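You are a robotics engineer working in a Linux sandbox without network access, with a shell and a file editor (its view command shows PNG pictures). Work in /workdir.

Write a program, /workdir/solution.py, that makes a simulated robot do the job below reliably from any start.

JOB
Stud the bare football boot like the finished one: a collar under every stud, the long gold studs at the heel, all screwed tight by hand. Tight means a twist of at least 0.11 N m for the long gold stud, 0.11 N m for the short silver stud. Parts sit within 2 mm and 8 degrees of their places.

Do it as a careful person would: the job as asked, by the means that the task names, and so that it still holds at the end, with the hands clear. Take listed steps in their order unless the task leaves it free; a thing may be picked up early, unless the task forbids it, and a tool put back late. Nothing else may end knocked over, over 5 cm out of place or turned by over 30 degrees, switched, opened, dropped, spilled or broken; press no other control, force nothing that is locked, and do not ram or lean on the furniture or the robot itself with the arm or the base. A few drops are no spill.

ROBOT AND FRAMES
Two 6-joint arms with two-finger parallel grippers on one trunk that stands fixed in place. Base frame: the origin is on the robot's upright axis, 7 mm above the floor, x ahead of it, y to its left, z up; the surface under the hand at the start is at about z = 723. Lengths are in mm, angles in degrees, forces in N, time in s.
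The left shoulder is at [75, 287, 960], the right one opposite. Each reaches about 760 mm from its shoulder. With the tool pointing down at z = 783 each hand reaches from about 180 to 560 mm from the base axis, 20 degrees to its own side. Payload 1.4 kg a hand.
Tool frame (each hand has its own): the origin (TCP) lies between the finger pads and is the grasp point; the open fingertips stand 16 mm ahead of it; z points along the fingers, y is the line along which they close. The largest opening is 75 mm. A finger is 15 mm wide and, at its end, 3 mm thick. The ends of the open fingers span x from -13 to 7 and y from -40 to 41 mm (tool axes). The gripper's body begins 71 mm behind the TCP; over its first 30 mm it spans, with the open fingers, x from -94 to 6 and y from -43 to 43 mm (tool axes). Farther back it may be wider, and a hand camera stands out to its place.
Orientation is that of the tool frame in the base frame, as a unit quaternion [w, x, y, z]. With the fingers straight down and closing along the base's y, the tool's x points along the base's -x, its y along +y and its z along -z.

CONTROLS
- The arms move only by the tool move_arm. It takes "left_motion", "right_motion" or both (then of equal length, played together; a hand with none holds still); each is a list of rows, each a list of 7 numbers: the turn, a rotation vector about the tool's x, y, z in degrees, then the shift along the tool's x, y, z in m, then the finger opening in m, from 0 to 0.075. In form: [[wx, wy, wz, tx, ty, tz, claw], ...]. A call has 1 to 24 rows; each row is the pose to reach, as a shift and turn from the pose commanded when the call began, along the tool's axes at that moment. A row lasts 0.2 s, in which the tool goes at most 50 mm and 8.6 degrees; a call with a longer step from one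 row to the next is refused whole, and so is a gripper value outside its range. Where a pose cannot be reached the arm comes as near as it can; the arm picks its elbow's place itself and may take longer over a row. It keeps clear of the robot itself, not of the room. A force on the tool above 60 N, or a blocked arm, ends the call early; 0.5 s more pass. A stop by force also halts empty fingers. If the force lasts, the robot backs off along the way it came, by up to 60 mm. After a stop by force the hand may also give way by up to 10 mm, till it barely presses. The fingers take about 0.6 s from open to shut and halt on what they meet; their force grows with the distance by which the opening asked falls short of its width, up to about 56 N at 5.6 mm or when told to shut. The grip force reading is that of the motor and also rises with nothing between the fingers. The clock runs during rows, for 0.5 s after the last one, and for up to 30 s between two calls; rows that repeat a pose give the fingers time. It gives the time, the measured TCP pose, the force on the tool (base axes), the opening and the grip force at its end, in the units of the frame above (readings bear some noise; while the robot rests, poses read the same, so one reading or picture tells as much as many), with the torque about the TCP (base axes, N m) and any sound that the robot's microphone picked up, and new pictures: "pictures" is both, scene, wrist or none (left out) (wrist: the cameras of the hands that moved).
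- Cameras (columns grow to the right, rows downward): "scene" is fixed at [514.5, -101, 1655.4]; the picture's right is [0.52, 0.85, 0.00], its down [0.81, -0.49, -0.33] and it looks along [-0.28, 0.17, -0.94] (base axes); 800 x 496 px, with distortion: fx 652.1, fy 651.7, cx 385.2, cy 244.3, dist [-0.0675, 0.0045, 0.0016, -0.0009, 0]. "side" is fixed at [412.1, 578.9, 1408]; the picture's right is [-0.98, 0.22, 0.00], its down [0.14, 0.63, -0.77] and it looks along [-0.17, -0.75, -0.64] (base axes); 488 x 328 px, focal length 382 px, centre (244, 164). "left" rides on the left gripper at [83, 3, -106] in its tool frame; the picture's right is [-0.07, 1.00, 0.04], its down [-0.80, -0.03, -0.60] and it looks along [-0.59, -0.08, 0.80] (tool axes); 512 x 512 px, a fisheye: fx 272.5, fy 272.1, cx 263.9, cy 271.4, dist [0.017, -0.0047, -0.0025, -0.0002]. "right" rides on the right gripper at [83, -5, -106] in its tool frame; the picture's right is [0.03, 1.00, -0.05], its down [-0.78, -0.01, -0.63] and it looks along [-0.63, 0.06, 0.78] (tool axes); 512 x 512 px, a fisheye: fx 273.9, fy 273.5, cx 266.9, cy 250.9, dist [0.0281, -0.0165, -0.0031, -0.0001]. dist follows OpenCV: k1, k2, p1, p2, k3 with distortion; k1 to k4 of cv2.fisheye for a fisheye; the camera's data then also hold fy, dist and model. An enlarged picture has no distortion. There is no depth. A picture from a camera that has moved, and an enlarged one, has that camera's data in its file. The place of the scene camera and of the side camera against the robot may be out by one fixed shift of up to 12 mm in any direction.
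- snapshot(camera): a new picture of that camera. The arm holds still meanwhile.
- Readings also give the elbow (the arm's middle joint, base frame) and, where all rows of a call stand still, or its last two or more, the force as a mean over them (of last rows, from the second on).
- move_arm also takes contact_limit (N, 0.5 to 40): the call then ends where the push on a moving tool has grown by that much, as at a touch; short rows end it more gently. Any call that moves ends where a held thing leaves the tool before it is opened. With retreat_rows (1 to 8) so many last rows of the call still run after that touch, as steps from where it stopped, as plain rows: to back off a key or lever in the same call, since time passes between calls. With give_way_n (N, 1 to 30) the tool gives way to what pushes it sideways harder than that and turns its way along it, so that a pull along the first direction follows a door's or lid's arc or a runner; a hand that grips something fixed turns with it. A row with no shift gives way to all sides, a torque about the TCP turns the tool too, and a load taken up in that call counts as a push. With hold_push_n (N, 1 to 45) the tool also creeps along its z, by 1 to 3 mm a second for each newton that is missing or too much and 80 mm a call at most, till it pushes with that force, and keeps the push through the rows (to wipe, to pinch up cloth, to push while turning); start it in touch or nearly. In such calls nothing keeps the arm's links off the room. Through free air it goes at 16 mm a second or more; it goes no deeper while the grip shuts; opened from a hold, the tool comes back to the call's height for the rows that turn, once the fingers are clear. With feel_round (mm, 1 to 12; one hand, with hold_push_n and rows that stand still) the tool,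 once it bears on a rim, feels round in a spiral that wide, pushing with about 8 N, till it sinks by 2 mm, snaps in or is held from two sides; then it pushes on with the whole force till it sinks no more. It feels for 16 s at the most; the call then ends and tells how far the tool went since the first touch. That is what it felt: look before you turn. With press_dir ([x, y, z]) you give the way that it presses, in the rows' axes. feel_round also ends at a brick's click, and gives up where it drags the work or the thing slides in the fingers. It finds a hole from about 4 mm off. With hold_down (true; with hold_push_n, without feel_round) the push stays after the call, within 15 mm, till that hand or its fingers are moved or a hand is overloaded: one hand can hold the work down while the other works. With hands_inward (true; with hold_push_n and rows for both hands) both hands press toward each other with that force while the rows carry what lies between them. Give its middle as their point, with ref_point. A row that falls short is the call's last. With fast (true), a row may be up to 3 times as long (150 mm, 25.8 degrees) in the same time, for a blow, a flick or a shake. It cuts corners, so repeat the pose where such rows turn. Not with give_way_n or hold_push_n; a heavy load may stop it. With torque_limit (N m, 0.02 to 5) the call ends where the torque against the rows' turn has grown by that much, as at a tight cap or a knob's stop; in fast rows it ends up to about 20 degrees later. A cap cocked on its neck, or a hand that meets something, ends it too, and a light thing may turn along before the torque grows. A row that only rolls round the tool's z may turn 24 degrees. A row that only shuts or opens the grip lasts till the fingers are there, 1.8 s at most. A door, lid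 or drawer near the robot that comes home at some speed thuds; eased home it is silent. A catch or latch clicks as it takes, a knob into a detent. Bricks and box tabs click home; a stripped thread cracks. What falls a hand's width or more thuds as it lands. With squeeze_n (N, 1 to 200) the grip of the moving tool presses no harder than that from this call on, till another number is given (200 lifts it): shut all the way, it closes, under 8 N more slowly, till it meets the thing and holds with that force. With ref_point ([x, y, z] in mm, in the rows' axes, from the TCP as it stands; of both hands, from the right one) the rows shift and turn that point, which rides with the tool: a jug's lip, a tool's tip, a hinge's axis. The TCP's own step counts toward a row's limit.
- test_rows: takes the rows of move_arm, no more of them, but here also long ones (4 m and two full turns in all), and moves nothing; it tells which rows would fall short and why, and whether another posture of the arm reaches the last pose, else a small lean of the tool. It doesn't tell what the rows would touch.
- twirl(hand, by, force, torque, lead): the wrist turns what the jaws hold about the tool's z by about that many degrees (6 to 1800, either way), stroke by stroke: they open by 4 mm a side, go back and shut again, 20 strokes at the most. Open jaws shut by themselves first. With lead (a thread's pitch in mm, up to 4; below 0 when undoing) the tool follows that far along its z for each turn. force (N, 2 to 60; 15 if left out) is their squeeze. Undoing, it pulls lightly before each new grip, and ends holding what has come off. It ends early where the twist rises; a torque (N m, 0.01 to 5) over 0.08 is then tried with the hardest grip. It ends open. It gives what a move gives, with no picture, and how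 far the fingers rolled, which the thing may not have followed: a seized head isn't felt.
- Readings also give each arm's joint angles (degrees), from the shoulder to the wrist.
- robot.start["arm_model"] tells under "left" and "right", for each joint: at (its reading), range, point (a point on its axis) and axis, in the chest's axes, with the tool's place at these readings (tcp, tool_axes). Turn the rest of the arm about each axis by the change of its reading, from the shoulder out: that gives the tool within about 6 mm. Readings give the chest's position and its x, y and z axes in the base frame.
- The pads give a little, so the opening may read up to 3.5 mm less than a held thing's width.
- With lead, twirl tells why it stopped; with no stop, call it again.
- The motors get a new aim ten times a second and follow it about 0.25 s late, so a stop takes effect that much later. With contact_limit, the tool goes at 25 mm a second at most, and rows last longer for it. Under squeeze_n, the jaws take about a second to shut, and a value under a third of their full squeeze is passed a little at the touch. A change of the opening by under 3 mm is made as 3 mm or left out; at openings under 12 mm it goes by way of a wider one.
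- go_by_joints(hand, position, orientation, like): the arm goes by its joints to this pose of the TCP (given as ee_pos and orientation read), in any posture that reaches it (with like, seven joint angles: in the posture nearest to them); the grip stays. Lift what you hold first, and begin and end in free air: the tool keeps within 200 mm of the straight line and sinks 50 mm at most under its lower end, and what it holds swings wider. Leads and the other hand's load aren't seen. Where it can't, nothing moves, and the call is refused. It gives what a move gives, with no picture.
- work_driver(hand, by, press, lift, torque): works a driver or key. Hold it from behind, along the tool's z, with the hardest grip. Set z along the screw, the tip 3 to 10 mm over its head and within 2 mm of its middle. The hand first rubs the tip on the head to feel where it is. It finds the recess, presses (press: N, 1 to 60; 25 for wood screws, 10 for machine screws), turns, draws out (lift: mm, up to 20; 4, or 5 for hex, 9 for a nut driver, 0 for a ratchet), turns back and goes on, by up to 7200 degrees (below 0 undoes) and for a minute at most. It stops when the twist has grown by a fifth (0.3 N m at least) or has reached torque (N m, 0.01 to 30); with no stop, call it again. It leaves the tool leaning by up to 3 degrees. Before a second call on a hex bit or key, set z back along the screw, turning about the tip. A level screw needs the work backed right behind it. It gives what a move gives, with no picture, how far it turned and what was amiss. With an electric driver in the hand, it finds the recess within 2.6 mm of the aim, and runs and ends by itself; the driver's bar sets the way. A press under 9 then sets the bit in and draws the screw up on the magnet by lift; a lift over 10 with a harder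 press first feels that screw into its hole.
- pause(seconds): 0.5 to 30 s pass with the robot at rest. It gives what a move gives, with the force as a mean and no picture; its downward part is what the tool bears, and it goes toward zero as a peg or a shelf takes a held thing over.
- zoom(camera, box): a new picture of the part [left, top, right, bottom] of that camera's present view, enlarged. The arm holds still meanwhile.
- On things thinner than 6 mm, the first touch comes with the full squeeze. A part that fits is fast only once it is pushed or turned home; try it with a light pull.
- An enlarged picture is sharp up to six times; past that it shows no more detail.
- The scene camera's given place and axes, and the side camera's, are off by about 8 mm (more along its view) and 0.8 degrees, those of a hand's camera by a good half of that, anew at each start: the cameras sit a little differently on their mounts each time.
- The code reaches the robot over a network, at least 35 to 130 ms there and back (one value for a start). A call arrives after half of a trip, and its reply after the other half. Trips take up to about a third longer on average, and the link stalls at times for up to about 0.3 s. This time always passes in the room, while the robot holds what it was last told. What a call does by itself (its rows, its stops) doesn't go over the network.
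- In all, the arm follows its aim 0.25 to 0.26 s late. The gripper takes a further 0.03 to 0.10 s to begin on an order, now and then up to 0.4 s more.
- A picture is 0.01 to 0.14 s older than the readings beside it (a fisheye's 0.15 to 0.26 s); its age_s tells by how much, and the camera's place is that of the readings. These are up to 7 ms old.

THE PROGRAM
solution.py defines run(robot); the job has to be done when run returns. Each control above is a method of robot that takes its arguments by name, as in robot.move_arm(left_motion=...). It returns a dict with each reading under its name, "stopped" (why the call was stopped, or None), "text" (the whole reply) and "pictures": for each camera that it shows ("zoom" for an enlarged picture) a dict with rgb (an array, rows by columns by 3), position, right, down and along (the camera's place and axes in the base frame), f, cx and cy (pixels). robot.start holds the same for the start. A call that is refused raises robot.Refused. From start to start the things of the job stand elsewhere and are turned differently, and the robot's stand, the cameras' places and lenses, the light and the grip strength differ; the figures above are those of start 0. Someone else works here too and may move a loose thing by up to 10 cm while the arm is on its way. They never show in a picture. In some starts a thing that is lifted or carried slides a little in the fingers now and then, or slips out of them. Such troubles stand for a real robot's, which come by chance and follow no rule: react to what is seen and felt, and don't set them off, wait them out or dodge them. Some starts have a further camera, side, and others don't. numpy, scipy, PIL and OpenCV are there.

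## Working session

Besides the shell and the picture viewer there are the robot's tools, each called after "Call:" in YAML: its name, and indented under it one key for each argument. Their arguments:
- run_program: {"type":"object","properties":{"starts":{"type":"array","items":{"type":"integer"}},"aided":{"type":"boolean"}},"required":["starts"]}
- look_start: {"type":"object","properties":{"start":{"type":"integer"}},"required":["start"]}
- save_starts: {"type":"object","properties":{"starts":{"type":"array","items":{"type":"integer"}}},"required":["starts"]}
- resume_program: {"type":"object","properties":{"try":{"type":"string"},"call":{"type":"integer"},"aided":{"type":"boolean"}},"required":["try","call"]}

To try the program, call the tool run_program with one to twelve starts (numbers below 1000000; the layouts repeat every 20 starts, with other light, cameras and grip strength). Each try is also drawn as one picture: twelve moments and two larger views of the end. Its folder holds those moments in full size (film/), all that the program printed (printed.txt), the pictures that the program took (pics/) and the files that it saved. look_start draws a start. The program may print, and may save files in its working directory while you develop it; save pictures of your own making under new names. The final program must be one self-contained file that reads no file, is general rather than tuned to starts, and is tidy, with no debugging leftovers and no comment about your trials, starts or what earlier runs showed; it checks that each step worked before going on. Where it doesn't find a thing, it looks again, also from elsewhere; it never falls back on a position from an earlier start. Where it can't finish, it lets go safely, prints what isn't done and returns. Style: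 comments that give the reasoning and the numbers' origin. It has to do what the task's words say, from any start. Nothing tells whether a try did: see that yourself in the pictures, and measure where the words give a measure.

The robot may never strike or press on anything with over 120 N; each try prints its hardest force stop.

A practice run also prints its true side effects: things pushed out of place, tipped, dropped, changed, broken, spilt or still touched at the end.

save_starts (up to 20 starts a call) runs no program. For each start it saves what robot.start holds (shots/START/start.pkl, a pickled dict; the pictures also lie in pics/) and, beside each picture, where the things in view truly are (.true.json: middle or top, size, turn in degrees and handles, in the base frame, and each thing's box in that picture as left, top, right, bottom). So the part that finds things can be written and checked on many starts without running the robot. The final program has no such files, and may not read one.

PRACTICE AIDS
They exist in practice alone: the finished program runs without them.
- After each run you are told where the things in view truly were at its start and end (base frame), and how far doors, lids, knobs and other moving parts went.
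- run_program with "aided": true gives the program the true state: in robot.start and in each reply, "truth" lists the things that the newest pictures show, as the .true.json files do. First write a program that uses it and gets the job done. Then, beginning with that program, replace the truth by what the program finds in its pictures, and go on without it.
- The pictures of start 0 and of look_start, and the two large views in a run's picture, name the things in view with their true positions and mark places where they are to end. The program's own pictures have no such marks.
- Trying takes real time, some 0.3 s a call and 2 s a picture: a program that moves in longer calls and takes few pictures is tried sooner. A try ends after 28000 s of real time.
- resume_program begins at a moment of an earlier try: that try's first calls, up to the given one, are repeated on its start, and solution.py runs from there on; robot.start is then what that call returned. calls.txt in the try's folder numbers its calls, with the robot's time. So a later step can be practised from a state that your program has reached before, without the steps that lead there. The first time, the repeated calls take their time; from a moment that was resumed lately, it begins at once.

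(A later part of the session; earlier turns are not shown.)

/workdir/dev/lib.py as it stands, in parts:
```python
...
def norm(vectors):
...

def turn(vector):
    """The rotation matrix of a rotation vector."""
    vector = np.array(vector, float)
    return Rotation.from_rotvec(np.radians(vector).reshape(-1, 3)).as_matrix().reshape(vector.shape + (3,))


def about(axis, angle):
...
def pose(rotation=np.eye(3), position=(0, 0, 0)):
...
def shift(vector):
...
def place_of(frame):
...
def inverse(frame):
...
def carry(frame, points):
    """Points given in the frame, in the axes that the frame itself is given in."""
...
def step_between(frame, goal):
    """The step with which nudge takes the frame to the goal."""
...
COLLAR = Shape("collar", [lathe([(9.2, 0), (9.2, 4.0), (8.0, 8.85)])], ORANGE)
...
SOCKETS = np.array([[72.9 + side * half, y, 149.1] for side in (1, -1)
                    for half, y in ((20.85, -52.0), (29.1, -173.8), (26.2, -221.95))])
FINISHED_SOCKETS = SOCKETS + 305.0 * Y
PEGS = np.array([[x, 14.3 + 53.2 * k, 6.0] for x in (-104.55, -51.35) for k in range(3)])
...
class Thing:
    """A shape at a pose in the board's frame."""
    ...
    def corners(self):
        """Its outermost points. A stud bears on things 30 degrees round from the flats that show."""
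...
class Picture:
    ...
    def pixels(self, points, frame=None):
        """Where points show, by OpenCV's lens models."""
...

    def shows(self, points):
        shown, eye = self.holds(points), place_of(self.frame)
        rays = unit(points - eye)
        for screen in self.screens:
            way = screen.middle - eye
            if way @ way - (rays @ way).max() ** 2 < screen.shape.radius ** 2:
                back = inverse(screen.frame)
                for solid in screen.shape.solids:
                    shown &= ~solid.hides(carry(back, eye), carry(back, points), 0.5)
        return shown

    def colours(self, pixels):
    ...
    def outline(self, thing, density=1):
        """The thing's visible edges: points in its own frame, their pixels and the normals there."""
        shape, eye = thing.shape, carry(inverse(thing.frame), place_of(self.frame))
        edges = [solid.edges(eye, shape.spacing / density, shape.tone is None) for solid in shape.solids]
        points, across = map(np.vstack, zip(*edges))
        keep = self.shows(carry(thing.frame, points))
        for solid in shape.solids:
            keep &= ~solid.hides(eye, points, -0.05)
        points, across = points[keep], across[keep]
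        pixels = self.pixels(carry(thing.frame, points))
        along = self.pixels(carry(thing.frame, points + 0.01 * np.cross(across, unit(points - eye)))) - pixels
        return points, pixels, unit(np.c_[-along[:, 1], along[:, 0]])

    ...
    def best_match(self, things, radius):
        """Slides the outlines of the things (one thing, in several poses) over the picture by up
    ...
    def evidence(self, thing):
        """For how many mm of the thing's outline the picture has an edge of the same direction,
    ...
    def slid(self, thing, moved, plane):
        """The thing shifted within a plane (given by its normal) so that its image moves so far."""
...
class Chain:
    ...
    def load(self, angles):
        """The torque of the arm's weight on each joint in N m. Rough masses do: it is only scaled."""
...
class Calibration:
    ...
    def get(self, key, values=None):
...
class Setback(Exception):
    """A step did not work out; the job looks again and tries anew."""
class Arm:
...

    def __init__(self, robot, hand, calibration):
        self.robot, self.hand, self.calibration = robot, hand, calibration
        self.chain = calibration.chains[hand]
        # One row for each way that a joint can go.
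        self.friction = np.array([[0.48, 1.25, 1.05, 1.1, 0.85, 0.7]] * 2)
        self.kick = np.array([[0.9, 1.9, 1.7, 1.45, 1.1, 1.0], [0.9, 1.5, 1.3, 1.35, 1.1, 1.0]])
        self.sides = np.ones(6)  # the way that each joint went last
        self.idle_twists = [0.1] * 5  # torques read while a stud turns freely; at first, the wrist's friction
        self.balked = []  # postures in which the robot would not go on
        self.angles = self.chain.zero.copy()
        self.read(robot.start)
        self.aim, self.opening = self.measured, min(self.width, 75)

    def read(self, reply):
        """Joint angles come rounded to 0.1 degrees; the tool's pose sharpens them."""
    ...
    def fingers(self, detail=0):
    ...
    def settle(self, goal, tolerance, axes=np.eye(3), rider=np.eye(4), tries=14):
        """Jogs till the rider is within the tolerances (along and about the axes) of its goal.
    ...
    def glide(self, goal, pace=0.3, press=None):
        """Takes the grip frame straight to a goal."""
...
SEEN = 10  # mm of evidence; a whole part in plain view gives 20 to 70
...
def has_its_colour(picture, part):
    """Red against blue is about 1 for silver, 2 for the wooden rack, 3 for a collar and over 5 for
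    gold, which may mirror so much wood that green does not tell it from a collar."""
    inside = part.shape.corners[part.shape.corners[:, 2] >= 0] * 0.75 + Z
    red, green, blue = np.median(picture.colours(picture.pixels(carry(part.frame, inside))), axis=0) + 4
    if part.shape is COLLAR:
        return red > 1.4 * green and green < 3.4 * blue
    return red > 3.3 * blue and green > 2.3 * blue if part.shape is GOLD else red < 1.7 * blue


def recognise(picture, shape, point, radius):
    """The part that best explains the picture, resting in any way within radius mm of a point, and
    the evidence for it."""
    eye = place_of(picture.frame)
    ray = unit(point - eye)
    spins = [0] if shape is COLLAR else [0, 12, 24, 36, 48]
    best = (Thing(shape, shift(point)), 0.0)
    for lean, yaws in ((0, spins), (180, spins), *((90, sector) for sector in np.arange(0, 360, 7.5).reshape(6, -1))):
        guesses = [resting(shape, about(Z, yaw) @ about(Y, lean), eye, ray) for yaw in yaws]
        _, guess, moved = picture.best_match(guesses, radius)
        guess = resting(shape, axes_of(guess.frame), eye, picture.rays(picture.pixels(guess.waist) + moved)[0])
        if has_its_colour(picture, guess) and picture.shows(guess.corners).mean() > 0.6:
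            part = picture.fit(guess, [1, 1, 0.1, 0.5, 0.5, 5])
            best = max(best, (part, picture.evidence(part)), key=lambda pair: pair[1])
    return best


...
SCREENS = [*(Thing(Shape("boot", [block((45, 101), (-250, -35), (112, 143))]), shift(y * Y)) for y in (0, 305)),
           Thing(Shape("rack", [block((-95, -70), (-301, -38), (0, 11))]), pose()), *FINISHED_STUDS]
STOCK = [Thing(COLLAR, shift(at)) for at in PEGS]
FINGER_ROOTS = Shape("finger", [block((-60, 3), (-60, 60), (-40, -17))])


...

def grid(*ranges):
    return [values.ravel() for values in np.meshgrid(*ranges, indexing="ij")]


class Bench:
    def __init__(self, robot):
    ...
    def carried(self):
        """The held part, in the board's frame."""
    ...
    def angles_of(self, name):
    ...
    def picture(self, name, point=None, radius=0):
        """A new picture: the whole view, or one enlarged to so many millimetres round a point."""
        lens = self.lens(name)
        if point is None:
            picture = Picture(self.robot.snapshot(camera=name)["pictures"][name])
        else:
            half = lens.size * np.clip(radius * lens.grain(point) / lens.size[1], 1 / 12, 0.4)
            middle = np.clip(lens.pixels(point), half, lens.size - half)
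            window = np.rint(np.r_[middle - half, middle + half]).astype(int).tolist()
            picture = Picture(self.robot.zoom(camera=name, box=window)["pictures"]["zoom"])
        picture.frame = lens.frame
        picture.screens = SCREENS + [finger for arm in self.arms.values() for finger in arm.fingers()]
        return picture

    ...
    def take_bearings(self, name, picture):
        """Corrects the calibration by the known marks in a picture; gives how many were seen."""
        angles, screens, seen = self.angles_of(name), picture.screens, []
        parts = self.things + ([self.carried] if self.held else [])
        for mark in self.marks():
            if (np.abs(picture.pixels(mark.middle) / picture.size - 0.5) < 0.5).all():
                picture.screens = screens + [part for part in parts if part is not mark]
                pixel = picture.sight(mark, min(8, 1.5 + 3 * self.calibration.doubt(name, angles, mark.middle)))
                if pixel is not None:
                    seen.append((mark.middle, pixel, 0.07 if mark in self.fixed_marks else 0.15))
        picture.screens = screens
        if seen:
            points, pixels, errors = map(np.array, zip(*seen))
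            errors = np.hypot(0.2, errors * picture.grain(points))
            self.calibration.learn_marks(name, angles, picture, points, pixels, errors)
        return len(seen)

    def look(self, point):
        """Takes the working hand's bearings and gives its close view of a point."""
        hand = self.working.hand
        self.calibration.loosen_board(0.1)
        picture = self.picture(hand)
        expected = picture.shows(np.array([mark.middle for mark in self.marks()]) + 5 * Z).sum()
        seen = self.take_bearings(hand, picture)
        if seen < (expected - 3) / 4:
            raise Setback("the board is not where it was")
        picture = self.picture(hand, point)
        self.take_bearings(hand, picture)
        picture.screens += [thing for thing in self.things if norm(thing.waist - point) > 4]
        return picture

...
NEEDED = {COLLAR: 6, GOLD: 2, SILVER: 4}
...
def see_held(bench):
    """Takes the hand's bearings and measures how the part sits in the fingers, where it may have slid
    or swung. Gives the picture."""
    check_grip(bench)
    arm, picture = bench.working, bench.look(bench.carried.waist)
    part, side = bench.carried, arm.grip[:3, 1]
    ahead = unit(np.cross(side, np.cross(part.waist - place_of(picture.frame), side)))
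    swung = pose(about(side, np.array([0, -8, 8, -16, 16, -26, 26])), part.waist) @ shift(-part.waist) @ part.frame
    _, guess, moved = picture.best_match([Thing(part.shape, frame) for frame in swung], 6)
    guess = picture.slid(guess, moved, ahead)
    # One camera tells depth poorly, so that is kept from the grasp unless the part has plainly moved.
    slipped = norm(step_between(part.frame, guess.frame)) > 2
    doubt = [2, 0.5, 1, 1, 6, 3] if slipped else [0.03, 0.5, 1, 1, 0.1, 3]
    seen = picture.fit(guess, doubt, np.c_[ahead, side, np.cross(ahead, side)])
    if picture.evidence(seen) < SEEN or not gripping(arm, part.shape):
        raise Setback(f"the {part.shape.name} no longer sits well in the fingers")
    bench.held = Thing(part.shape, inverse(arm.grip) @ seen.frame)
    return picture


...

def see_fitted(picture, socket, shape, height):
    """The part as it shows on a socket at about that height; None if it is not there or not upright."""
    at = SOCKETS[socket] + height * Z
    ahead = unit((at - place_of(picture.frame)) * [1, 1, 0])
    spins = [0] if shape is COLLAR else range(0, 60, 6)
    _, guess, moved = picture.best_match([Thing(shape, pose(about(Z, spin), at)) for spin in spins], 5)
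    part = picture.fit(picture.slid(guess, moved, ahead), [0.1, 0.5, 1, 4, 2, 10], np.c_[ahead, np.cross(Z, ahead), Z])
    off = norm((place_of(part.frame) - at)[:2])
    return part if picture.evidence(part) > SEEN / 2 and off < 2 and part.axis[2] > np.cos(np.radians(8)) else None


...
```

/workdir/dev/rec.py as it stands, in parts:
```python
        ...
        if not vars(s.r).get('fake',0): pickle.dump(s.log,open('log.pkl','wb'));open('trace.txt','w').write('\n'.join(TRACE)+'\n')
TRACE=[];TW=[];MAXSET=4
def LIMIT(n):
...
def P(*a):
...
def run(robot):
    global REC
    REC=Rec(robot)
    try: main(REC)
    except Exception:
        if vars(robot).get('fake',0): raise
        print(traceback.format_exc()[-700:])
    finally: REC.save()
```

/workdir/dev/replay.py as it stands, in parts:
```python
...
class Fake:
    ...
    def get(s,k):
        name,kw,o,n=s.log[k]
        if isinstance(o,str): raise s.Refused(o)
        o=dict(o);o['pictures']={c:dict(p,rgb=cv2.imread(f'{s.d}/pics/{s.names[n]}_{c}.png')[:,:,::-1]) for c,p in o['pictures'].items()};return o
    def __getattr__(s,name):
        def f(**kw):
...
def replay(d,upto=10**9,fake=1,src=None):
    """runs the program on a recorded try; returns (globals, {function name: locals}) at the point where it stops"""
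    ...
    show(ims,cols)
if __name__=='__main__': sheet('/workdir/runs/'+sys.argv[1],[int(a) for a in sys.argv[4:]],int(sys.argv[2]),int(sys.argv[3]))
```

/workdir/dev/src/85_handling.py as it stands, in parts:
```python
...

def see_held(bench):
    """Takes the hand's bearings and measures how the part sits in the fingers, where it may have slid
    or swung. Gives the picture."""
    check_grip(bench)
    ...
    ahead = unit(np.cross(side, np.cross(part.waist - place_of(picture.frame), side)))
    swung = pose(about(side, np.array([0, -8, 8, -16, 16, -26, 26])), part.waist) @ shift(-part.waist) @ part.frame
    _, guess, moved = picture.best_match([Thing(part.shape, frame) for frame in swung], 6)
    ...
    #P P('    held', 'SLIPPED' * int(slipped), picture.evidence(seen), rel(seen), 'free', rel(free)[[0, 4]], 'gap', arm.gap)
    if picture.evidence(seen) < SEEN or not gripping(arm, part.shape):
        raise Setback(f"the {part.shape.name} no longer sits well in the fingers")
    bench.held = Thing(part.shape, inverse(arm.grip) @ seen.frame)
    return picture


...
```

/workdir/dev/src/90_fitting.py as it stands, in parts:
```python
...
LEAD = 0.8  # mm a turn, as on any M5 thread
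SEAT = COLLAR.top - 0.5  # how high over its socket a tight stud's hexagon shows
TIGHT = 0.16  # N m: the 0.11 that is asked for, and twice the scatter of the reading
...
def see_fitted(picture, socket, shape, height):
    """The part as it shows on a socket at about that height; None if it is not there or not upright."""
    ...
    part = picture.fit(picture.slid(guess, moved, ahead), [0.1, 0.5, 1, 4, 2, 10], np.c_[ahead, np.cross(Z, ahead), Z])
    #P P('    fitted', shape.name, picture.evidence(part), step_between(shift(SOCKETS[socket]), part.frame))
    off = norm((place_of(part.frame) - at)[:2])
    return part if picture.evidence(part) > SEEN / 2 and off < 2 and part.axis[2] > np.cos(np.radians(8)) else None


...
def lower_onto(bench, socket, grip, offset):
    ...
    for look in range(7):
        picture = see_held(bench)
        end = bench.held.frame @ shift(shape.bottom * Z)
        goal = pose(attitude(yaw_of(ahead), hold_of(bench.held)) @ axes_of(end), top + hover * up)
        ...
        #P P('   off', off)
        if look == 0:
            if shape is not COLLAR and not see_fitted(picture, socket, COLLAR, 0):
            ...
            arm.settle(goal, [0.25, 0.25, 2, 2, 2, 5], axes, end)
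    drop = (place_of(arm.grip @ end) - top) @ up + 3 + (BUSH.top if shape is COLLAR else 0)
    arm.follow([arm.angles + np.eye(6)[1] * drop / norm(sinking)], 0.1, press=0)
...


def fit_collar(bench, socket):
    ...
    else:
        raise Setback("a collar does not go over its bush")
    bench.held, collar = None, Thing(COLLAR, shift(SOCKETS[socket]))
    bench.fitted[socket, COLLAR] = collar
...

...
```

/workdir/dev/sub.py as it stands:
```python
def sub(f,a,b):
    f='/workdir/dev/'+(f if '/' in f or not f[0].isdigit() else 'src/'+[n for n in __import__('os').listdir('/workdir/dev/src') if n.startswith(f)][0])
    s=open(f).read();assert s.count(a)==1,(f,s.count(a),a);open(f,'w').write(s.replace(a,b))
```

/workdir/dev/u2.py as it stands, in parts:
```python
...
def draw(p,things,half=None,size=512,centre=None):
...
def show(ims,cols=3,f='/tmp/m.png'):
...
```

```bash
cd /workdir && dev/tr 014_start2 199 441 "look|settle| off|examine" | cut -c1-110; dev/tr 014_start2 442 488; dev/py dev/replay.py 014_start2 4 380 51 57 74 81 106 109 168 178 85 452 486 487
```

```text
[205] held 21.30 [.01 -.06 -.03 -.2 .12 .48] free [1.72 -.6] gap 15.52
[208] held 21.65 [.01 -.01 .03 .21 -.03 -.67] free [1.51 -.7] gap 15.52
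[209] down [-.36 -.65 -4.03]
[212] fitted collar 29.65 [.02 -.02 -.57 .26 -1.45 -3.48]
[212] STEP 2 collar time 258.10
[212] grasp right collar [-104.55 67.5 10.] cost .12 gap 33 yaw 70.00 tilt 42.00 True
[227] closed 15.91 20.40 [.38 -.57 -.4 .38 .04 -.2]
[228] bring 2 collar hold 42.34 run 17 corner [-.51 . 4.6]
[232] held 23.65 [.02 .01 .01 .93 .35 -3.42] free [1.41 -.01] gap 15.91
[235] held 23.30 [.02 -.07 -.03 -.1 .22 -.34] free [1.39 -.24] gap 15.91
[238] held 23.65 [.01 .05 .03 .04 .04 .19] free [1.2 -.48] gap 15.91
[239] down [3.68 .63 -.47]
[242] held 23.65 [.01 -.04 -.03 -.06 .14 .1] free [1.38 -.39] gap 15.91
[245] held 23.30 [.01 .05 .05 -.11 -.04 .43] free [1.14 -.58] gap 15.91
[250] held 23.30 [.01 -.02 -.04 .43 .04 -1.67] free [1.37 -.52] gap 15.91
[253] held 23.65 [.01 .01 -.01 -.09 .05 .4] free [1.36 -.53] gap 15.91
[254] down [2.74 .14 -.74]
[257] held 23.30 [.01 .04 .06 -.13 -.03 .73] free [1.08 -.54] gap 15.91
[260] held 23.50 [.01 -.02 .01 -.12 . .21] free [1.05 -.47] gap 15.91
[265] held 21.65 [.01 -.05 -.06 .59 .02 -2.56] free [1.67 -.72] gap 15.91
[272] held 22.65 [.01 .05 .05 .06 .01 .14] free [.98 -.43] gap 15.91
[273] down [.28 -.17 -.71]
[276] held 23.30 [.01 -.03 -.03 -.33 .1 1.13] free [1.23 -.38] gap 15.91
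[279] held 23.80 [. .05 .05 -.01 -.04 .21] free [1.01 -.52] gap 15.91
[292] held 23.65 [.01 -.05 -.04 -.18 .06 .63] free [1.31 -.47] gap 15.91
[299] held 23.15 [.01 .01 .03 -.15 -.04 .31] free [1.11 -.56] gap 15.91
[300] down [2.99 .8 -.41]
[303] held 23.80 [.01 .01 . .01 .08 -.08] free [1.26 -.42] gap 15.91
[306] held 23.50 [.01 -. .01 -.1 .04 .39] free [1.09 -.43] gap 15.91
[312] held 21.30 [.01 . -.02 .03 -.06 -.08] free [1.47 -.8] gap 15.91
[318] held 24.15 [.01 .01 .02 .04 .08 -.14] free [.98 -.31] gap 15.91
[321] held 24.15 [. . . -.01 -.01 .] free [.88 -.41] gap 15.91
[322] down [.21 .41 -4.18]
[325] fitted collar 31.65 [.03 -.13 -.52 .23 -1.49 -.41]
[325] STEP 4 collar time 369.80
[325] grasp right collar [-51.35 120.7 10.] cost .21 gap 33 yaw 60.00 tilt 42.00 True
[348] closed 15.91 20.90 [-1.12 .11 .85 .22 .07 1.1]
[350] bring 4 collar hold 42.16 run 19 corner [-.55 . 5.85]
[353] held 24.20 [.04 -.07 .45 .21 .64 -2.64] free [1.46 .51] gap 15.91
[356] held 22.05 [.02 -.03 -.04 1.06 .23 -3.57] free [1.72 -.34] gap 15.91
[361] held 24.35 [.02 . -. .51 .2 -1.76] free [1.69 -.39] gap 15.91
[362] down [4.12 .07 -.73]
[365] held 24.00 [.02 .01 .04 .13 .29 -.13] free [1.48 -.16] gap 15.91
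[368] held 24.00 [.01 .02 .02 -.12 .06 .74] free [1.42 -.52] gap 15.91
[374] held 25.20 [.01 -.02 -. .53 -.01 -2.17] free [1.35 -.57] gap 15.91
[375] down [3.5 -.1 -.55]
[378] held 25.05 [.02 .02 -.01 -.86 .26 3.75] free [1.49 -.17] gap 15.91
[381] held 25.40 [.01 . .03 -.04 .09 .2] free [1.41 -.46] gap 15.91
[387] held 25.05 [.01 -.02 -.01 -.05 .04 .19] free [1.47 -.56] gap 15.91
[391] held 24.85 [.01 .01 .01 .78 -.01 -3.13] free [1.5 -.68] gap 15.91
[394] held 24.85 [.01 -.01 -.03 -.3 .04 1.4] free [1.35 -.52] gap 15.91
[395] down [.67 -.57 -4.36]
[398] fitted collar 31.15 [.02 .13 -.32 1.12 -2.15 -2.08]
[398] STEP 5 collar time 447.50
[398] grasp right collar [-104.55 14.3 10.] cost .78 gap 33 yaw 80.00 tilt 42.00 True
[415] closed 16.61 25.50 [-.28 -.02 .29 -.32 .03 1.88]
[416] bring 5 collar hold 41.68 run 19 corner [-.16 . 5.29]
[419] held 26.60 [.02 . -.34 -.21 .25 -.68] free [.66 .11] gap 16.61
[422] held 23.10 [.01 -.01 .01 -.04 -. .38] free [.71 -.36] gap 16.61
[430] held 25.45 [.02 -.05 -.04 -.06 .17 .28] free [.88 -.15] gap 16.61
[438] held 24.45 [.01 . -. -.39 .04 1.2] free [.8 -.32] gap 16.61
[439] down [-.5 -.01 -4.54]
[442] look 8 of 9 [.34 .14 .26 -.02 -.08 -.01]
[442] fitted collar 17.65 [. -.01 -.04 -.24 .24 -.32]
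[442] STEP 0 long gold stud time 496.00
[442] grasp right long gold stud [-18.4 -208.19 6.06] cost 119.94 gap 33 yaw -99.03 tilt -18.00 False
[447] look 2 of 3 [-.66 -.62 -.32 -.09 .07 .1]
[447] examine long gold stud 53.20 [-.25 -.21 -.1] [-.33 -.94 -.04] [-.34 -.94 -.03]
[450] look 3 of 5 [-.33 .29 .03 .03 .02 .12]
[453] settle 3 [-.69 .93 .33 .88 .35 -.17]
[456] look 3 of 5 [-.02 -.73 -.17 -.07 .02 -.05]
[458] settle 2 [-.48 -.08 .32 .28 -.24 -.45]
[460] closed 12.83 20.10 [.13 -.49 -.21 .29 .21 .44]
[461] resting 71.75 -18.25 44 27 right [58, 54, 63, 68, 72]
[461] aside [-35. -220. 5.91] -80.00
[465] look 3 of 4 [.09 .31 -.04 .03 -.05 .09]
[466] settle 1 [.97 -.09 -.58 -.1 1.32 .7]
[468] grasp right long gold stud [-35.52 -222.91 8.09] cost 5.29 gap 29 yaw -80.70 tilt -32.00 True
[471] look 4 of 5 [.78 -.16 -.1 -.08 -.21 .15]
[471] examine long gold stud 47.40 [-.32 -.03 -2.3] [.16 -.99 .] [.17 -.99 -.02]
[474] look 3 of 5 [.57 .04 -.16 -.05 -.11 .01]
[475] settle 1 [-.19 -.54 .07 -.54 -.01 .13]
[478] look 4 of 5 [-.19 .06 -.25 -.02 .01 .]
[479] settle 1 [.16 -.61 -.25 -.73 .01 -1.36]
[481] closed 12.83 24.70 [.46 .59 .48 .18 -.68 1.39]
[482] bring 0 long gold stud hold 57.94 run 9 corner [-2.08 . 13.11]
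[487] look 7 of 7 [.16 .13 -.14 -.16 -.09 -.02]
[487] held 36.60 [.05 -.02 -.43 -.83 .16 -.04] free [1.12 .76] gap 12.83
[487] off [-6.48 .34 35.13]
[487] fitted collar .00 [. . . . . -.]
[487] SETBACK a collar is gone from its socket
[487] STEP 0 collar time 566.50
```

View /tmp/m.png

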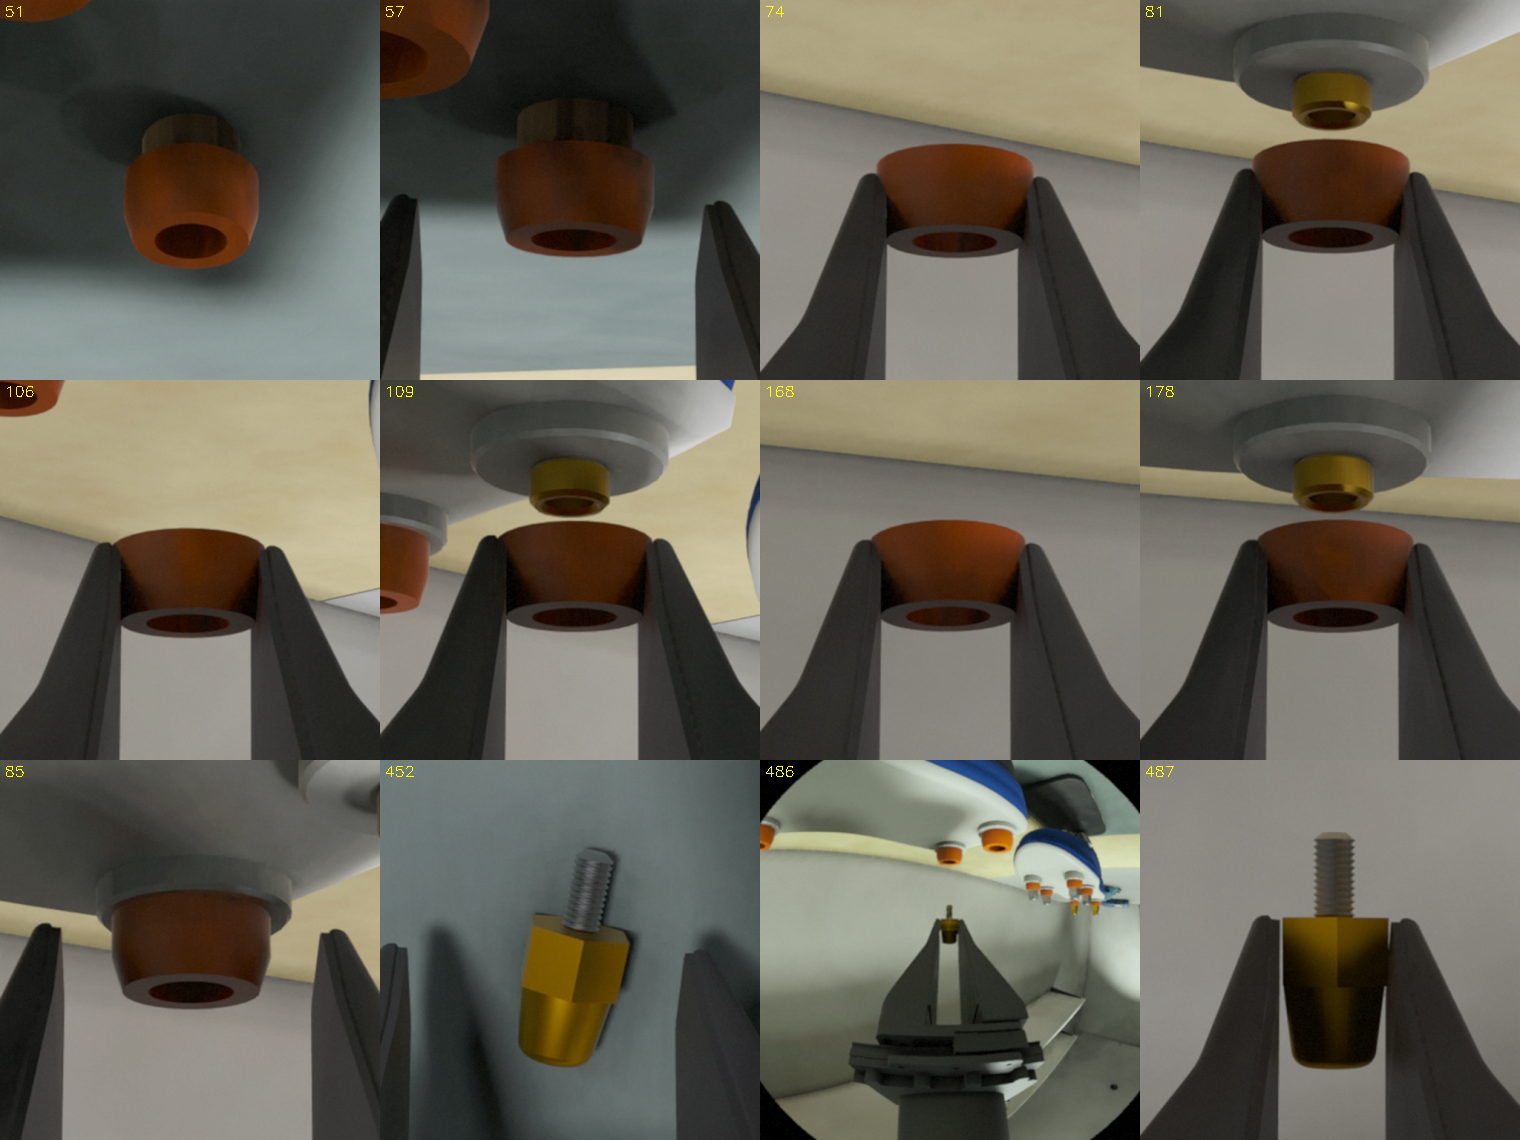

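```bash
cd /workdir && dev/py - <<'EOF'
import pickle
L=pickle.load(open('runs/014_start2/log.pkl','rb'))
for k in (107,110,111,112,113,123):
    n,kw,o,_=L[k];print(k,n,len(kw.get('right_motion',[])),[round(x,3) for x in kw['right_motion'][-1]],o['right_joint angles'],o['right_contact_force'],[l for l in o['text'].split('\n') if not l.startswith(('time','left_','right_','chest'))])
import collections
print(collections.Counter(l[:60] for n,kw,o,_ in L if not isinstance(o,str) for l in o.get('text','').split('\n') if not l.startswith(('time','left_','right_','chest'))).most_common(8))
EOF
```

```text
107 move_arm 9 [-0.901, -0.636, -0.425, 0.022, 0.005, 0.027, 0.0] [29.5, 10.0, 0.0, 117.6, 8.1, 88.9, 1.3] [2.1, 1.2, 2.0] ["right joints allow a turn about the tool's z of: [120.0, -120.0]"]
110 move_arm 6 [-0.222, -2.843, -0.87, -0.004, 0.0, -0.007, 0.0] [29.4, 7.8, 0.0, 120.3, 5.1, 88.8, 0.5] [2.6, 1.2, 1.0] ["right joints allow a turn about the tool's z of: [120.0, -120.0]"]
111 move_arm 6 [-0.035, -1.921, 1.024, 0.001, 0.0, -0.0, 0.0] [29.5, 6.6, 0.0, 123.0, 1.7, 88.9, 1.1] [1.4, 0.6, 0.1] ["right joints allow a turn about the tool's z of: [120.0, -120.0]"]
112 move_arm 6 [0.0, -1.94, -1.019, 0.001, -0.0, -0.0, 0.0] [29.4, 5.7, 0.0, 125.3, -1.8, 88.9, 0.4] [1.1, 1.4, 0.0] ["right joints allow a turn about the tool's z of: [120.0, -120.0]"]
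113 move_arm 6 [0.03, -1.807, 1.099, 0.001, 0.0, -0.0, 0.0] [29.5, 5.2, 0.0, 127.5, -5.1, 89.0, 1.4] [3.6, 2.1, 1.1] ["right joints allow a turn about the tool's z of: [120.0, -120.0]"]
123 move_arm 2 [-0.013, -0.011, -0.356, 0.0, 0.0, 0.0, 0.0] [29.4, 5.3, 0.0, 127.5, -5.1, 88.9, 1.2] [-0.5, -0.7, 0.6] ["right joints allow a turn about the tool's z of: [120.0, -120.0]"]
[('taken', 136), ("right joints allow a turn about the tool's z of: [120.0, -12", 121), ("right joints allow a turn about the tool's z of: [110.0, -13", 88), ('5.96 times; it has an f, cx and cy of its own', 33), ('5.74 times; it has an f, cx and cy of its own', 27), ("right joints allow a turn about the tool's z of: [110.0, -12", 21), ('5.81 times; it has an f, cx and cy of its own', 18), ('5.97 times; it has an f, cx and cy of its own', 14)]
```

```bash
cd /workdir && cat > dev/resume.py <<'EOF'
# dev/py dev/resume.py RUN CALL -> dev/state.py (bench state after that call), then: python3 dev/build.py dev dev/state.py
from replay import *
import base64
d='/workdir/runs/'+sys.argv[1];k=int(sys.argv[2]);t=time.time()
g,L=replay(d,k);b=L['main']['bench']
th=lambda t:t and (t.shape.name,t.frame,t in g['STOCK'])
S=dict(values=b.calibration.values,spread=b.calibration.spread,loose=[th(t) for t in b.loose],fitted=[(s,th(t)) for (s,_),t in b.fitted.items()],twists=b.twists,held=th(b.held),working=b.working.hand,surveyed=[a.hand for a in b.surveyed],
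  arms={h:{n:v for n,v in vars(a).items() if n not in('robot','calibration','chain','reply')} for h,a in b.arms.items()})
st=dict(b.robot.start);st['pictures']={c:dict(p,rgb=np.zeros_like(p['rgb'])) for c,p in st['pictures'].items()};S['start']=st
import zlib
open('/workdir/dev/state.py','w').write('import base64,zlib\nSTATE=pickle.loads(zlib.decompress(base64.b64decode(%r)))\n'%base64.b64encode(zlib.compress(pickle.dumps(S)))+'''
_init=Bench.__init__
def _restore(b,robot):
    S=STATE;robot.start=S['start'];_init(b,robot);c=b.calibration;c.values,c.spread,c.lessons=S['values'].copy(),S['spread'].copy(),None
    sh={s.name:s for s in NEEDED};th=lambda t:t and (min(STOCK,key=lambda s:norm(place_of(s.frame)-place_of(t[1]))) if t[2] else Thing(sh[t[0]],t[1]))
    b.loose=[th(t) for t in S['loose']];b.fitted={(s,sh[t[0]]):th(t) for s,t in S['fitted']};b.twists=dict(S['twists']);b.held=th(S['held']);b.working=b.arms[S['working']];b.surveyed=[b.arms[h] for h in S['surveyed']]
    for h,a in b.arms.items(): vars(a).update(S['arms'][h])
    for s in range(6):
        if (s,COLLAR) in b.fitted: b.fitted[s,COLLAR]=SEATED_COLLARS[s]
Bench.__init__=_restore;Bench.begin=lambda b:None
_stock=take_stock
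def take_stock(b):
    global take_stock
    take_stock=_stock
''')
print('ok',time.time()-t,g['TRACE'][-1])
EOF
timeout 560 dev/py dev/resume.py 014_start2 442; sed -n 440,446p runs/014_start2/calls.txt | cut -c1-100
dev/py - <<'EOF'
from sub import sub
sub('70','''STOCK = [Thing(COLLAR, shift(at)) for at in PEGS]
''','''STOCK = [Thing(COLLAR, shift(at)) for at in PEGS]
SEATED_COLLARS = [Thing(COLLAR, shift(at - SINK * Z)) for at in SOCKETS]
''')
sub('20','''FINISHED_SOCKETS =''','''SINK = 0.5  # a loose collar beds so far into its socket
FINISHED_SOCKETS =''')
sub('90',"SEAT = COLLAR.top - 0.5  # how high over its socket a tight stud's hexagon shows","SEAT = COLLAR.top - SINK  # how high over its socket a tight stud's hexagon lies")
sub('90','bench.held, collar = None, Thing(COLLAR, shift(SOCKETS[socket]))','bench.held, collar = None, SEATED_COLLARS[socket]')
s=open('/workdir/dev/src/85_handling.py').read();a=s.index('    swung = pose(');b=s.index('    if picture.evidence(seen) < SEEN or')
sub('85',s[a:b],'''    axes, fits = np.c_[ahead, side, np.cross(ahead, side)], []
    # The pads bear on a stud's flats or on its corners. A swing has to explain the picture clearly
    # better than none, since an outline looks much the same from above and from below.
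    for swings, trust in (([0], 1), ([8, 16, 26, 38], 0.85), ([-8, -16, -26, -38], 0.85)):
        swing, spin = grid(swings, [0] if part.shape is COLLAR else [0, 30])
        frames = pose(about(side, swing), part.waist) @ shift(-part.waist) @ part.frame @ pose(about(Z, spin))
        _, guess, moved = picture.best_match([Thing(part.shape, frame) for frame in frames], 6)
        fit = picture.fit(picture.slid(guess, moved, ahead), [1, 0.5, 1, 1, 1 if trust == 1 else 4, 3], axes)
        fits.append((trust * picture.evidence(fit), fit))
    seen = max(fits, key=lambda pair: pair[0])[1]
    #P P('    held', np.array([f[0] for f in fits]), (step_between(part.frame @ shift(4 * Z), seen.frame @ shift(4 * Z)).reshape(2, 3) @ axes).ravel()[:5], 'gap', arm.gap)
''')
s=open('/workdir/dev/src/90_fitting.py').read();a=s.index('        if look == 0:');b=s.index('    drop = (place_of')
sub('90',s[a:b],'''        if norm(step_between(arm.grip @ end, goal)) > 5:
            arm.glide(shift(up) @ goal @ inverse(end), 0.25)
        elif norm(off[:2]) > 0.2 + 0.06 * look:
            arm.settle(goal, [0.2, 0.2, 2, 2, 2, 5], axes, end)
        else:
            break
    if shape is not COLLAR and not see_fitted(bench.look(SEATED_COLLARS[socket].waist), socket, COLLAR, 0):
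        del bench.fitted[socket, COLLAR]
        raise Setback("a collar is gone from its socket")
''')
sub('90','        picture = see_held(bench)\n','        see_held(bench)\n')
sub('85','''or swung. Gives the picture."""''','''or swung."""''')
sub('85','''@ seen.frame)
    return picture
''','''@ seen.frame)
''')
sub('90','''    #P P('    fitted', shape.name, picture.evidence(part), step_between(shift(SOCKETS[socket]), part.frame))
''','''    #P A = np.c_[ahead, np.cross(Z, ahead), Z]; free = picture.fit(part, [2, .5, 1, 1, 1, 3], A)
    #P P('    fitted', shape.name[:6], picture.evidence(part), (place_of(part.frame) - SOCKETS[socket]) @ A, np.degrees(part.axis @ A)[:2], 'free', (place_of(free.frame) - SOCKETS[socket]) @ A)
''')
EOF
python3 dev/build.py dev dev/state.py
```

```text
ok 37.02826499938965 [442]  grasp right long gold stud [ -18.4  -208.19    6.06] cost 119.94 gap 33 yaw -99.03 tilt -18.00 False
440 496.0 s move_arm
441 496.1 s snapshot
442 496.3 s zoom
443 500.1 s move_arm
444 504.2 s move_arm
445 508.1 s move_arm
446 508.2 s snapshot
```

```bash
cd /workdir && dev/py - <<'EOF'
from sub import sub
sub('90','        see_held(bench)\n','        picture = see_held(bench)\n')
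sub('90','see_fitted(bench.look(SEATED_COLLARS[socket].waist), socket','see_fitted(picture, socket')
sub('85','''or swung."""''','''or swung. Gives the picture."""''')
sub('85','''@ seen.frame)
''','''@ seen.frame)
    return picture
''')
sub('85','''arm, picture = bench.working, bench.look(bench.carried.waist)''','''arm, picture = bench.working, bench.look(place_of(bench.carried.frame))''')
sub('rec.py','MAXSET=4','MAXSET=1')
sub('rec.py','print(traceback.format_exc()[-700:])',"e=traceback.format_exc();print(e[-40:] if 'too many' in e else e[-600:])")
EOF
python3 dev/build.py dev dev/state.py
```

```text
(no output)
```

Call:
resume_program:
  try: "014_start2"
  call: 442

```text
start 2: the program ran to its end; ended at 677 s after 187 calls; force stops 0; side effects: none; picture: runs/015_start2/film.png
truly, at the start (base frame, mm): stud collar middle [321.0, 116.0, 746.0], turned -101.0 degrees; stud collar middle [310.0, 63.0, 746.0], turned -101.0 degrees; stud collar middle [299.0, 11.0, 746.0], turned -101.0 degrees; stud collar middle [373.0, 105.0, 746.0], turned -101.0 degrees; stud collar middle [363.0, 53.0, 746.0], turned -101.0 degrees; stud collar middle [352.0, 0.0, 746.0], turned -101.0 degrees; long gold stud middle [261.0, -97.0, 741.0], turned 56.0 degrees; long gold stud middle [340.0, -226.0, 741.0], turned -31.0 degrees; short silver stud middle [278.0, -26.0, 741.0], turned -114.0 degrees; short silver stud middle [289.0, -153.0, 750.0], turned -101.0 degrees; short silver stud middle [226.0, -218.0, 741.0], turned 53.0 degrees; short silver stud middle [226.0, -269.0, 741.0], turned -100.0 degrees; bare football boot middle [443.0, -182.0, 813.0], turned -101.0 degrees; finished football boot middle [503.0, 119.0, 824.0], turned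 -101.0 degrees; boot work board middle [400.0, -24.0, 737.0], turned -101.0 degrees
truly, at the end (base frame, mm): stud collar middle [482.0, -94.0, 891.0], turned -144.0 degrees; stud collar middle [453.0, -262.0, 891.0], turned -163.0 degrees; stud collar middle [402.0, -252.0, 891.0], turned -163.0 degrees; stud collar middle [409.0, -203.0, 891.0], turned -140.0 degrees; stud collar middle [441.0, -85.0, 891.0], turned -129.0 degrees; stud collar middle [466.0, -215.0, 891.0], turned -157.0 degrees; long gold stud middle [261.0, -97.0, 741.0], turned 56.0 degrees; long gold stud middle [239.0, -381.0, 733.0], turned 79.0 degrees; short silver stud middle [278.0, -26.0, 741.0], turned -114.0 degrees; short silver stud middle [289.0, -153.0, 750.0], turned -101.0 degrees; short silver stud middle [226.0, -218.0, 741.0], turned 53.0 degrees; short silver stud middle [226.0, -269.0, 741.0], turned -100.0 degrees; finished football boot middle [503.0, 119.0, 824.0], turned -101.0 degrees; boot work board middle [400.0, -24.0, 737.0], turned -101.0 degrees; bare football boot middle [443.0, -182.0, 813.0], turned -101.0 degrees
far heel: a collar is gone from its socket
far heel: no loose collar is to be seen
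^^^^^^^
RuntimeError: too many setbacks
```

```bash
cd /workdir; dev/tr 015_start2 38 70; timeout 300 dev/py - <<'EOF'
from replay import *
import re
k=int(re.search(r'\[(\d+)\] SETBACK',open('runs/015_start2/trace.txt').read())[1])
g,L=replay('runs/015_start2',k-1);b=L['main']['bench'];b.robot.r.log=Fake('runs/015_start2').log;b.robot.r.k=k-1
p=b.picture('right',place_of(b.carried.frame));p.screens+=b.things
show([draw(p,[b.carried],size=500)],1)
EOF
```

```text
[38] look 4 of 5 [.26 .01 -.22 -.02 -.08 .03]
[39] settle 1 [-.07 .55 -.16 .14 .06 .2]
[41] closed 12.83 24.90 [-.67 -.15 .14 -.09 .15 -.19]
[42] bring 0 long gold stud hold 58.07 run 9 corner [-1.74 . 13.64]
[46] look 6 of 7 [.27 -.26 -.28 -.09 -.03 -.09]
[46] held [45.5 38.72 39.82] [1.25 .05 .07 .24 .51] gap 12.83
[46] off [-6.93 -.36 31.55]
[49] look 7 of 6 [.2 -.12 .11 -.1 -.09 .01]
[49] held [46.3 39.78 39.78] [-.16 -.02 -.04 -.04 .37] gap 12.83
[49] off [-1.24 -.94 8.61]
[52] settle 3 [.14 .1 -.5 -1.39 -.57 .69]
[54] look 7 of 6 [-.38 .4 -.17 -.06 -.02 .11]
[54] held [39.85 32.73 33.87] [.12 . .01 .03 -.26] gap 12.83
[54] off [.01 .45 7.36]
[55] settle 1 [-.06 -.06 -.52 -.93 -.31 .5]
[57] look 6 of 6 [.01 .04 -.14 -.04 -.02 .02]
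[57] held [41.2 35.02 35.15] [-.02 . -. .02 .11] gap 12.83
[57] off [.07 .08 7.38]
[57] fitted collar .00 [. -. -.] [. .] free [. -. -.]
[57] SETBACK a collar is gone from its socket
[57] STEP 0 collar time 572.10
```

View /tmp/m.png

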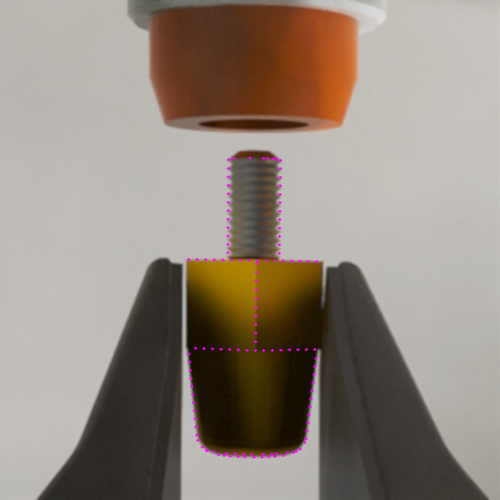

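```bash
cd /workdir && dev/py - <<'EOF'
from sub import sub
sub('30','''    def shows(self, points):
''','''    def shows(self, points, owner=None):
        """Which points are in view. Their owner is not hidden by its own earlier likeness."""
''')
sub('30','''            if way @ way - (rays @ way).max() ** 2 < screen.shape.radius ** 2:
''','''            itself = owner and owner.shape is screen.shape and norm(owner.middle - screen.middle) < 11
            if way @ way - (rays @ way).max() ** 2 < screen.shape.radius ** 2 and not itself:
''')
sub('30','keep = self.shows(carry(thing.frame, points))','keep = self.shows(carry(thing.frame, points), thing)')
sub('65','picture.shows(guess.corners)','picture.shows(guess.corners, guess)')
sub('70','''        picture.screens += [thing for thing in self.things if norm(thing.waist - point) > 4]
''','')
sub('70','''        picture.screens = SCREENS + [finger for arm in self.arms.values() for finger in arm.fingers()]
''','''        picture.screens = (SCREENS + self.things + ([self.carried] if self.held else [])
                           + [finger for arm in self.arms.values() for finger in arm.fingers()])
''')
sub('70','''        angles, screens, seen = self.angles_of(name), picture.screens, []
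        parts = self.things + ([self.carried] if self.held else [])
''','''        angles, seen = self.angles_of(name), []
''')
sub('70','''                picture.screens = screens + [part for part in parts if part is not mark]
''','')
sub('70','''        picture.screens = screens
''','')
sub('rec.py','MAXSET=1','MAXSET=0')
EOF
python3 dev/build.py dev dev/state.py
```

```text
(no output)
```

Call:
resume_program:
  try: "014_start2"
  call: 442

```text
start 2: the program ran to its end; ended at 508 s after 5 calls; force stops 0; side effects: the hand isn't clear of fb stud1; picture: runs/016_start2/film.png
truly, at the start (base frame, mm): stud collar middle [321.0, 116.0, 746.0], turned -101.0 degrees; stud collar middle [310.0, 63.0, 746.0], turned -101.0 degrees; stud collar middle [299.0, 11.0, 746.0], turned -101.0 degrees; stud collar middle [373.0, 105.0, 746.0], turned -101.0 degrees; stud collar middle [363.0, 53.0, 746.0], turned -101.0 degrees; stud collar middle [352.0, 0.0, 746.0], turned -101.0 degrees; long gold stud middle [261.0, -97.0, 741.0], turned 56.0 degrees; long gold stud middle [340.0, -226.0, 741.0], turned -31.0 degrees; short silver stud middle [278.0, -26.0, 741.0], turned -114.0 degrees; short silver stud middle [289.0, -153.0, 750.0], turned -101.0 degrees; short silver stud middle [226.0, -218.0, 741.0], turned 53.0 degrees; short silver stud middle [226.0, -269.0, 741.0], turned -100.0 degrees; bare football boot middle [443.0, -182.0, 813.0], turned -101.0 degrees; finished football boot middle [503.0, 119.0, 824.0], turned -101.0 degrees; boot work board middle [400.0, -24.0, 737.0], turned -101.0 degrees
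truly, at the end (base frame, mm): stud collar middle [482.0, -94.0, 891.0], turned -144.0 degrees; stud collar middle [453.0, -262.0, 891.0], turned -163.0 degrees; stud collar middle [402.0, -252.0, 891.0], turned -163.0 degrees; stud collar middle [409.0, -203.0, 891.0], turned -140.0 degrees; stud collar middle [441.0, -85.0, 891.0], turned -129.0 degrees; stud collar middle [466.0, -215.0, 891.0], turned -157.0 degrees; long gold stud middle [261.0, -97.0, 741.0], turned 56.0 degrees; long gold stud middle [340.0, -226.0, 741.0], turned -31.0 degrees; short silver stud middle [278.0, -26.0, 741.0], turned -114.0 degrees; short silver stud middle [289.0, -153.0, 750.0], turned -101.0 degrees; short silver stud middle [226.0, -218.0, 741.0], turned 53.0 degrees; short silver stud middle [226.0, -269.0, 741.0], turned -100.0 degrees; bare football boot middle [443.0, -182.0, 813.0], turned -101.0 degrees; boot work board middle [400.0, -24.0, 737.0], turned -101.0 degrees; finished football boot middle [503.0, 119.0, 824.0], turned -101.0 degrees
far heel: a long gold stud is no longer where it was seen
^^^^^^^
RuntimeError: too many setbacks
```

```bash
cd /workdir; dev/tr 016_start2 0 70; dev/tr 015_start2 0 6; dev/py dev/replay.py 016_start2 2 400 4 5
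```

```text
[0] STEP 0 long gold stud time .00
[0] grasp right long gold stud [-18.4 -208.19 6.06] cost 119.94 gap 33 yaw -99.03 tilt -18.00 False
[5] look 2 of 2 [-.66 -.83 -.43 -.14 .07 .09]
[5] examine long gold stud .00 [. . 4.] [-.33 -.94 -.04] [. . 1.]
[5] SETBACK a long gold stud is no longer where it was seen
[0] STEP 0 long gold stud time .00
[0] grasp right long gold stud [-18.4 -208.19 6.06] cost 119.94 gap 33 yaw -99.03 tilt -18.00 False
[5] look 2 of 3 [-.83 -.6 -.43 -.12 .08 .13]
[5] examine long gold stud 42.20 [-.33 -.45 -.07] [-.33 -.94 -.04] [-.35 -.94 -.]
```

View /tmp/m.png

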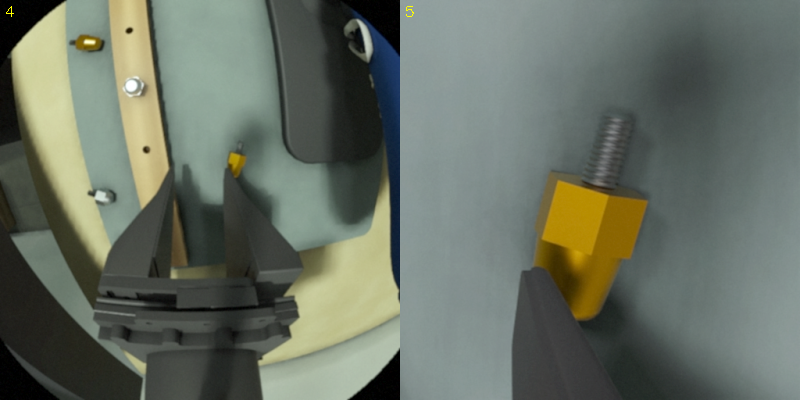

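```bash
cd /workdir && dev/py - <<'EOF'
from sub import sub
sub('65','''    """Red against blue is about 1 for silver, 2 for the wooden rack, 3 for a collar and over 5 for
    gold, which may mirror so much wood that green does not tell it from a collar."""
    inside = part.shape.corners[part.shape.corners[:, 2] >= 0] * 0.75 + Z
    red, green, blue = np.median(picture.colours(picture.pixels(carry(part.frame, inside))), axis=0) + 4
''','''    """Whether most of the part shows, in its own colour. Red against blue is about 1 for silver, 2 for
    the wooden rack, 3 for a collar and over 5 for gold, which may mirror so much wood that green does
    not tell it from a collar."""
    angles, heights = grid(np.arange(0, 360, 30), np.linspace(1, part.shape.top - 1, 7))
    inside = carry(part.frame, about(Z, angles) @ X * (6.5 if part.shape is COLLAR else 4) + np.outer(heights, Z))
    shown = picture.shows(inside, part)
    if shown.mean() < 0.45:
        return False
    red, green, blue = np.median(picture.colours(picture.pixels(inside[shown])), axis=0) + 4
''')
sub('65',' and picture.shows(guess.corners, guess).mean() > 0.6','')
g='''def grid(*ranges):
    return [values.ravel() for values in np.meshgrid(*ranges, indexing="ij")]


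'''
sub('70',g,'');sub('10','def turn(vector):',g+'def turn(vector):')
EOF
python3 dev/build.py dev dev/state.py
```

```text
(no output)
```

Call:
resume_program:
  try: "014_start2"
  call: 442

```text
start 2: the program ran to its end; ended at 2320 s after 1118 calls; force stops 0; side effects: none; picture: runs/017_start2/film.png
truly, at the start (base frame, mm): stud collar middle [321.0, 116.0, 746.0], turned -101.0 degrees; stud collar middle [310.0, 63.0, 746.0], turned -101.0 degrees; stud collar middle [299.0, 11.0, 746.0], turned -101.0 degrees; stud collar middle [373.0, 105.0, 746.0], turned -101.0 degrees; stud collar middle [363.0, 53.0, 746.0], turned -101.0 degrees; stud collar middle [352.0, 0.0, 746.0], turned -101.0 degrees; long gold stud middle [261.0, -97.0, 741.0], turned 56.0 degrees; long gold stud middle [340.0, -226.0, 741.0], turned -31.0 degrees; short silver stud middle [278.0, -26.0, 741.0], turned -114.0 degrees; short silver stud middle [289.0, -153.0, 750.0], turned -101.0 degrees; short silver stud middle [226.0, -218.0, 741.0], turned 53.0 degrees; short silver stud middle [226.0, -269.0, 741.0], turned -100.0 degrees; bare football boot middle [443.0, -182.0, 813.0], turned -101.0 degrees; finished football boot middle [503.0, 119.0, 824.0], turned -101.0 degrees; boot work board middle [400.0, -24.0, 737.0], turned -101.0 degrees
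truly, at the end (base frame, mm): stud collar middle [482.0, -93.0, 891.0], turned -137.0 degrees; stud collar middle [454.0, -262.0, 891.0], turned -164.0 degrees; stud collar middle [402.0, -251.0, 891.0], turned -163.0 degrees; stud collar middle [409.0, -203.0, 891.0], turned -141.0 degrees; stud collar middle [441.0, -85.0, 891.0], turned -131.0 degrees; stud collar middle [466.0, -215.0, 891.0], turned -158.0 degrees; long gold stud middle [441.0, -85.0, 899.0], turned -116.0 degrees; long gold stud middle [482.0, -93.0, 899.0], turned -127.0 degrees; short silver stud middle [454.0, -262.0, 897.0], turned 171.0 degrees; short silver stud middle [466.0, -215.0, 897.0], turned -35.0 degrees; short silver stud middle [226.0, -218.0, 741.0], turned 53.0 degrees; short silver stud middle [226.0, -268.0, 741.0], turned -100.0 degrees; bare football boot middle [443.0, -181.0, 813.0], turned -101.0 degrees; boot work board middle [400.0, -24.0, 737.0], turned -101.0 degrees
far heel: long gold stud on its collar, twisted with 0.28 N m
near heel: long gold stud on its collar, twisted with 0.21 N m
far middle: short silver stud on its collar, twisted with 0.25 N m
far toe: short silver stud on its collar, twisted with 0.29 N m
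near middle: no hand can get at a short silver stud
^^^^^^^
RuntimeError: too many setbacks
```

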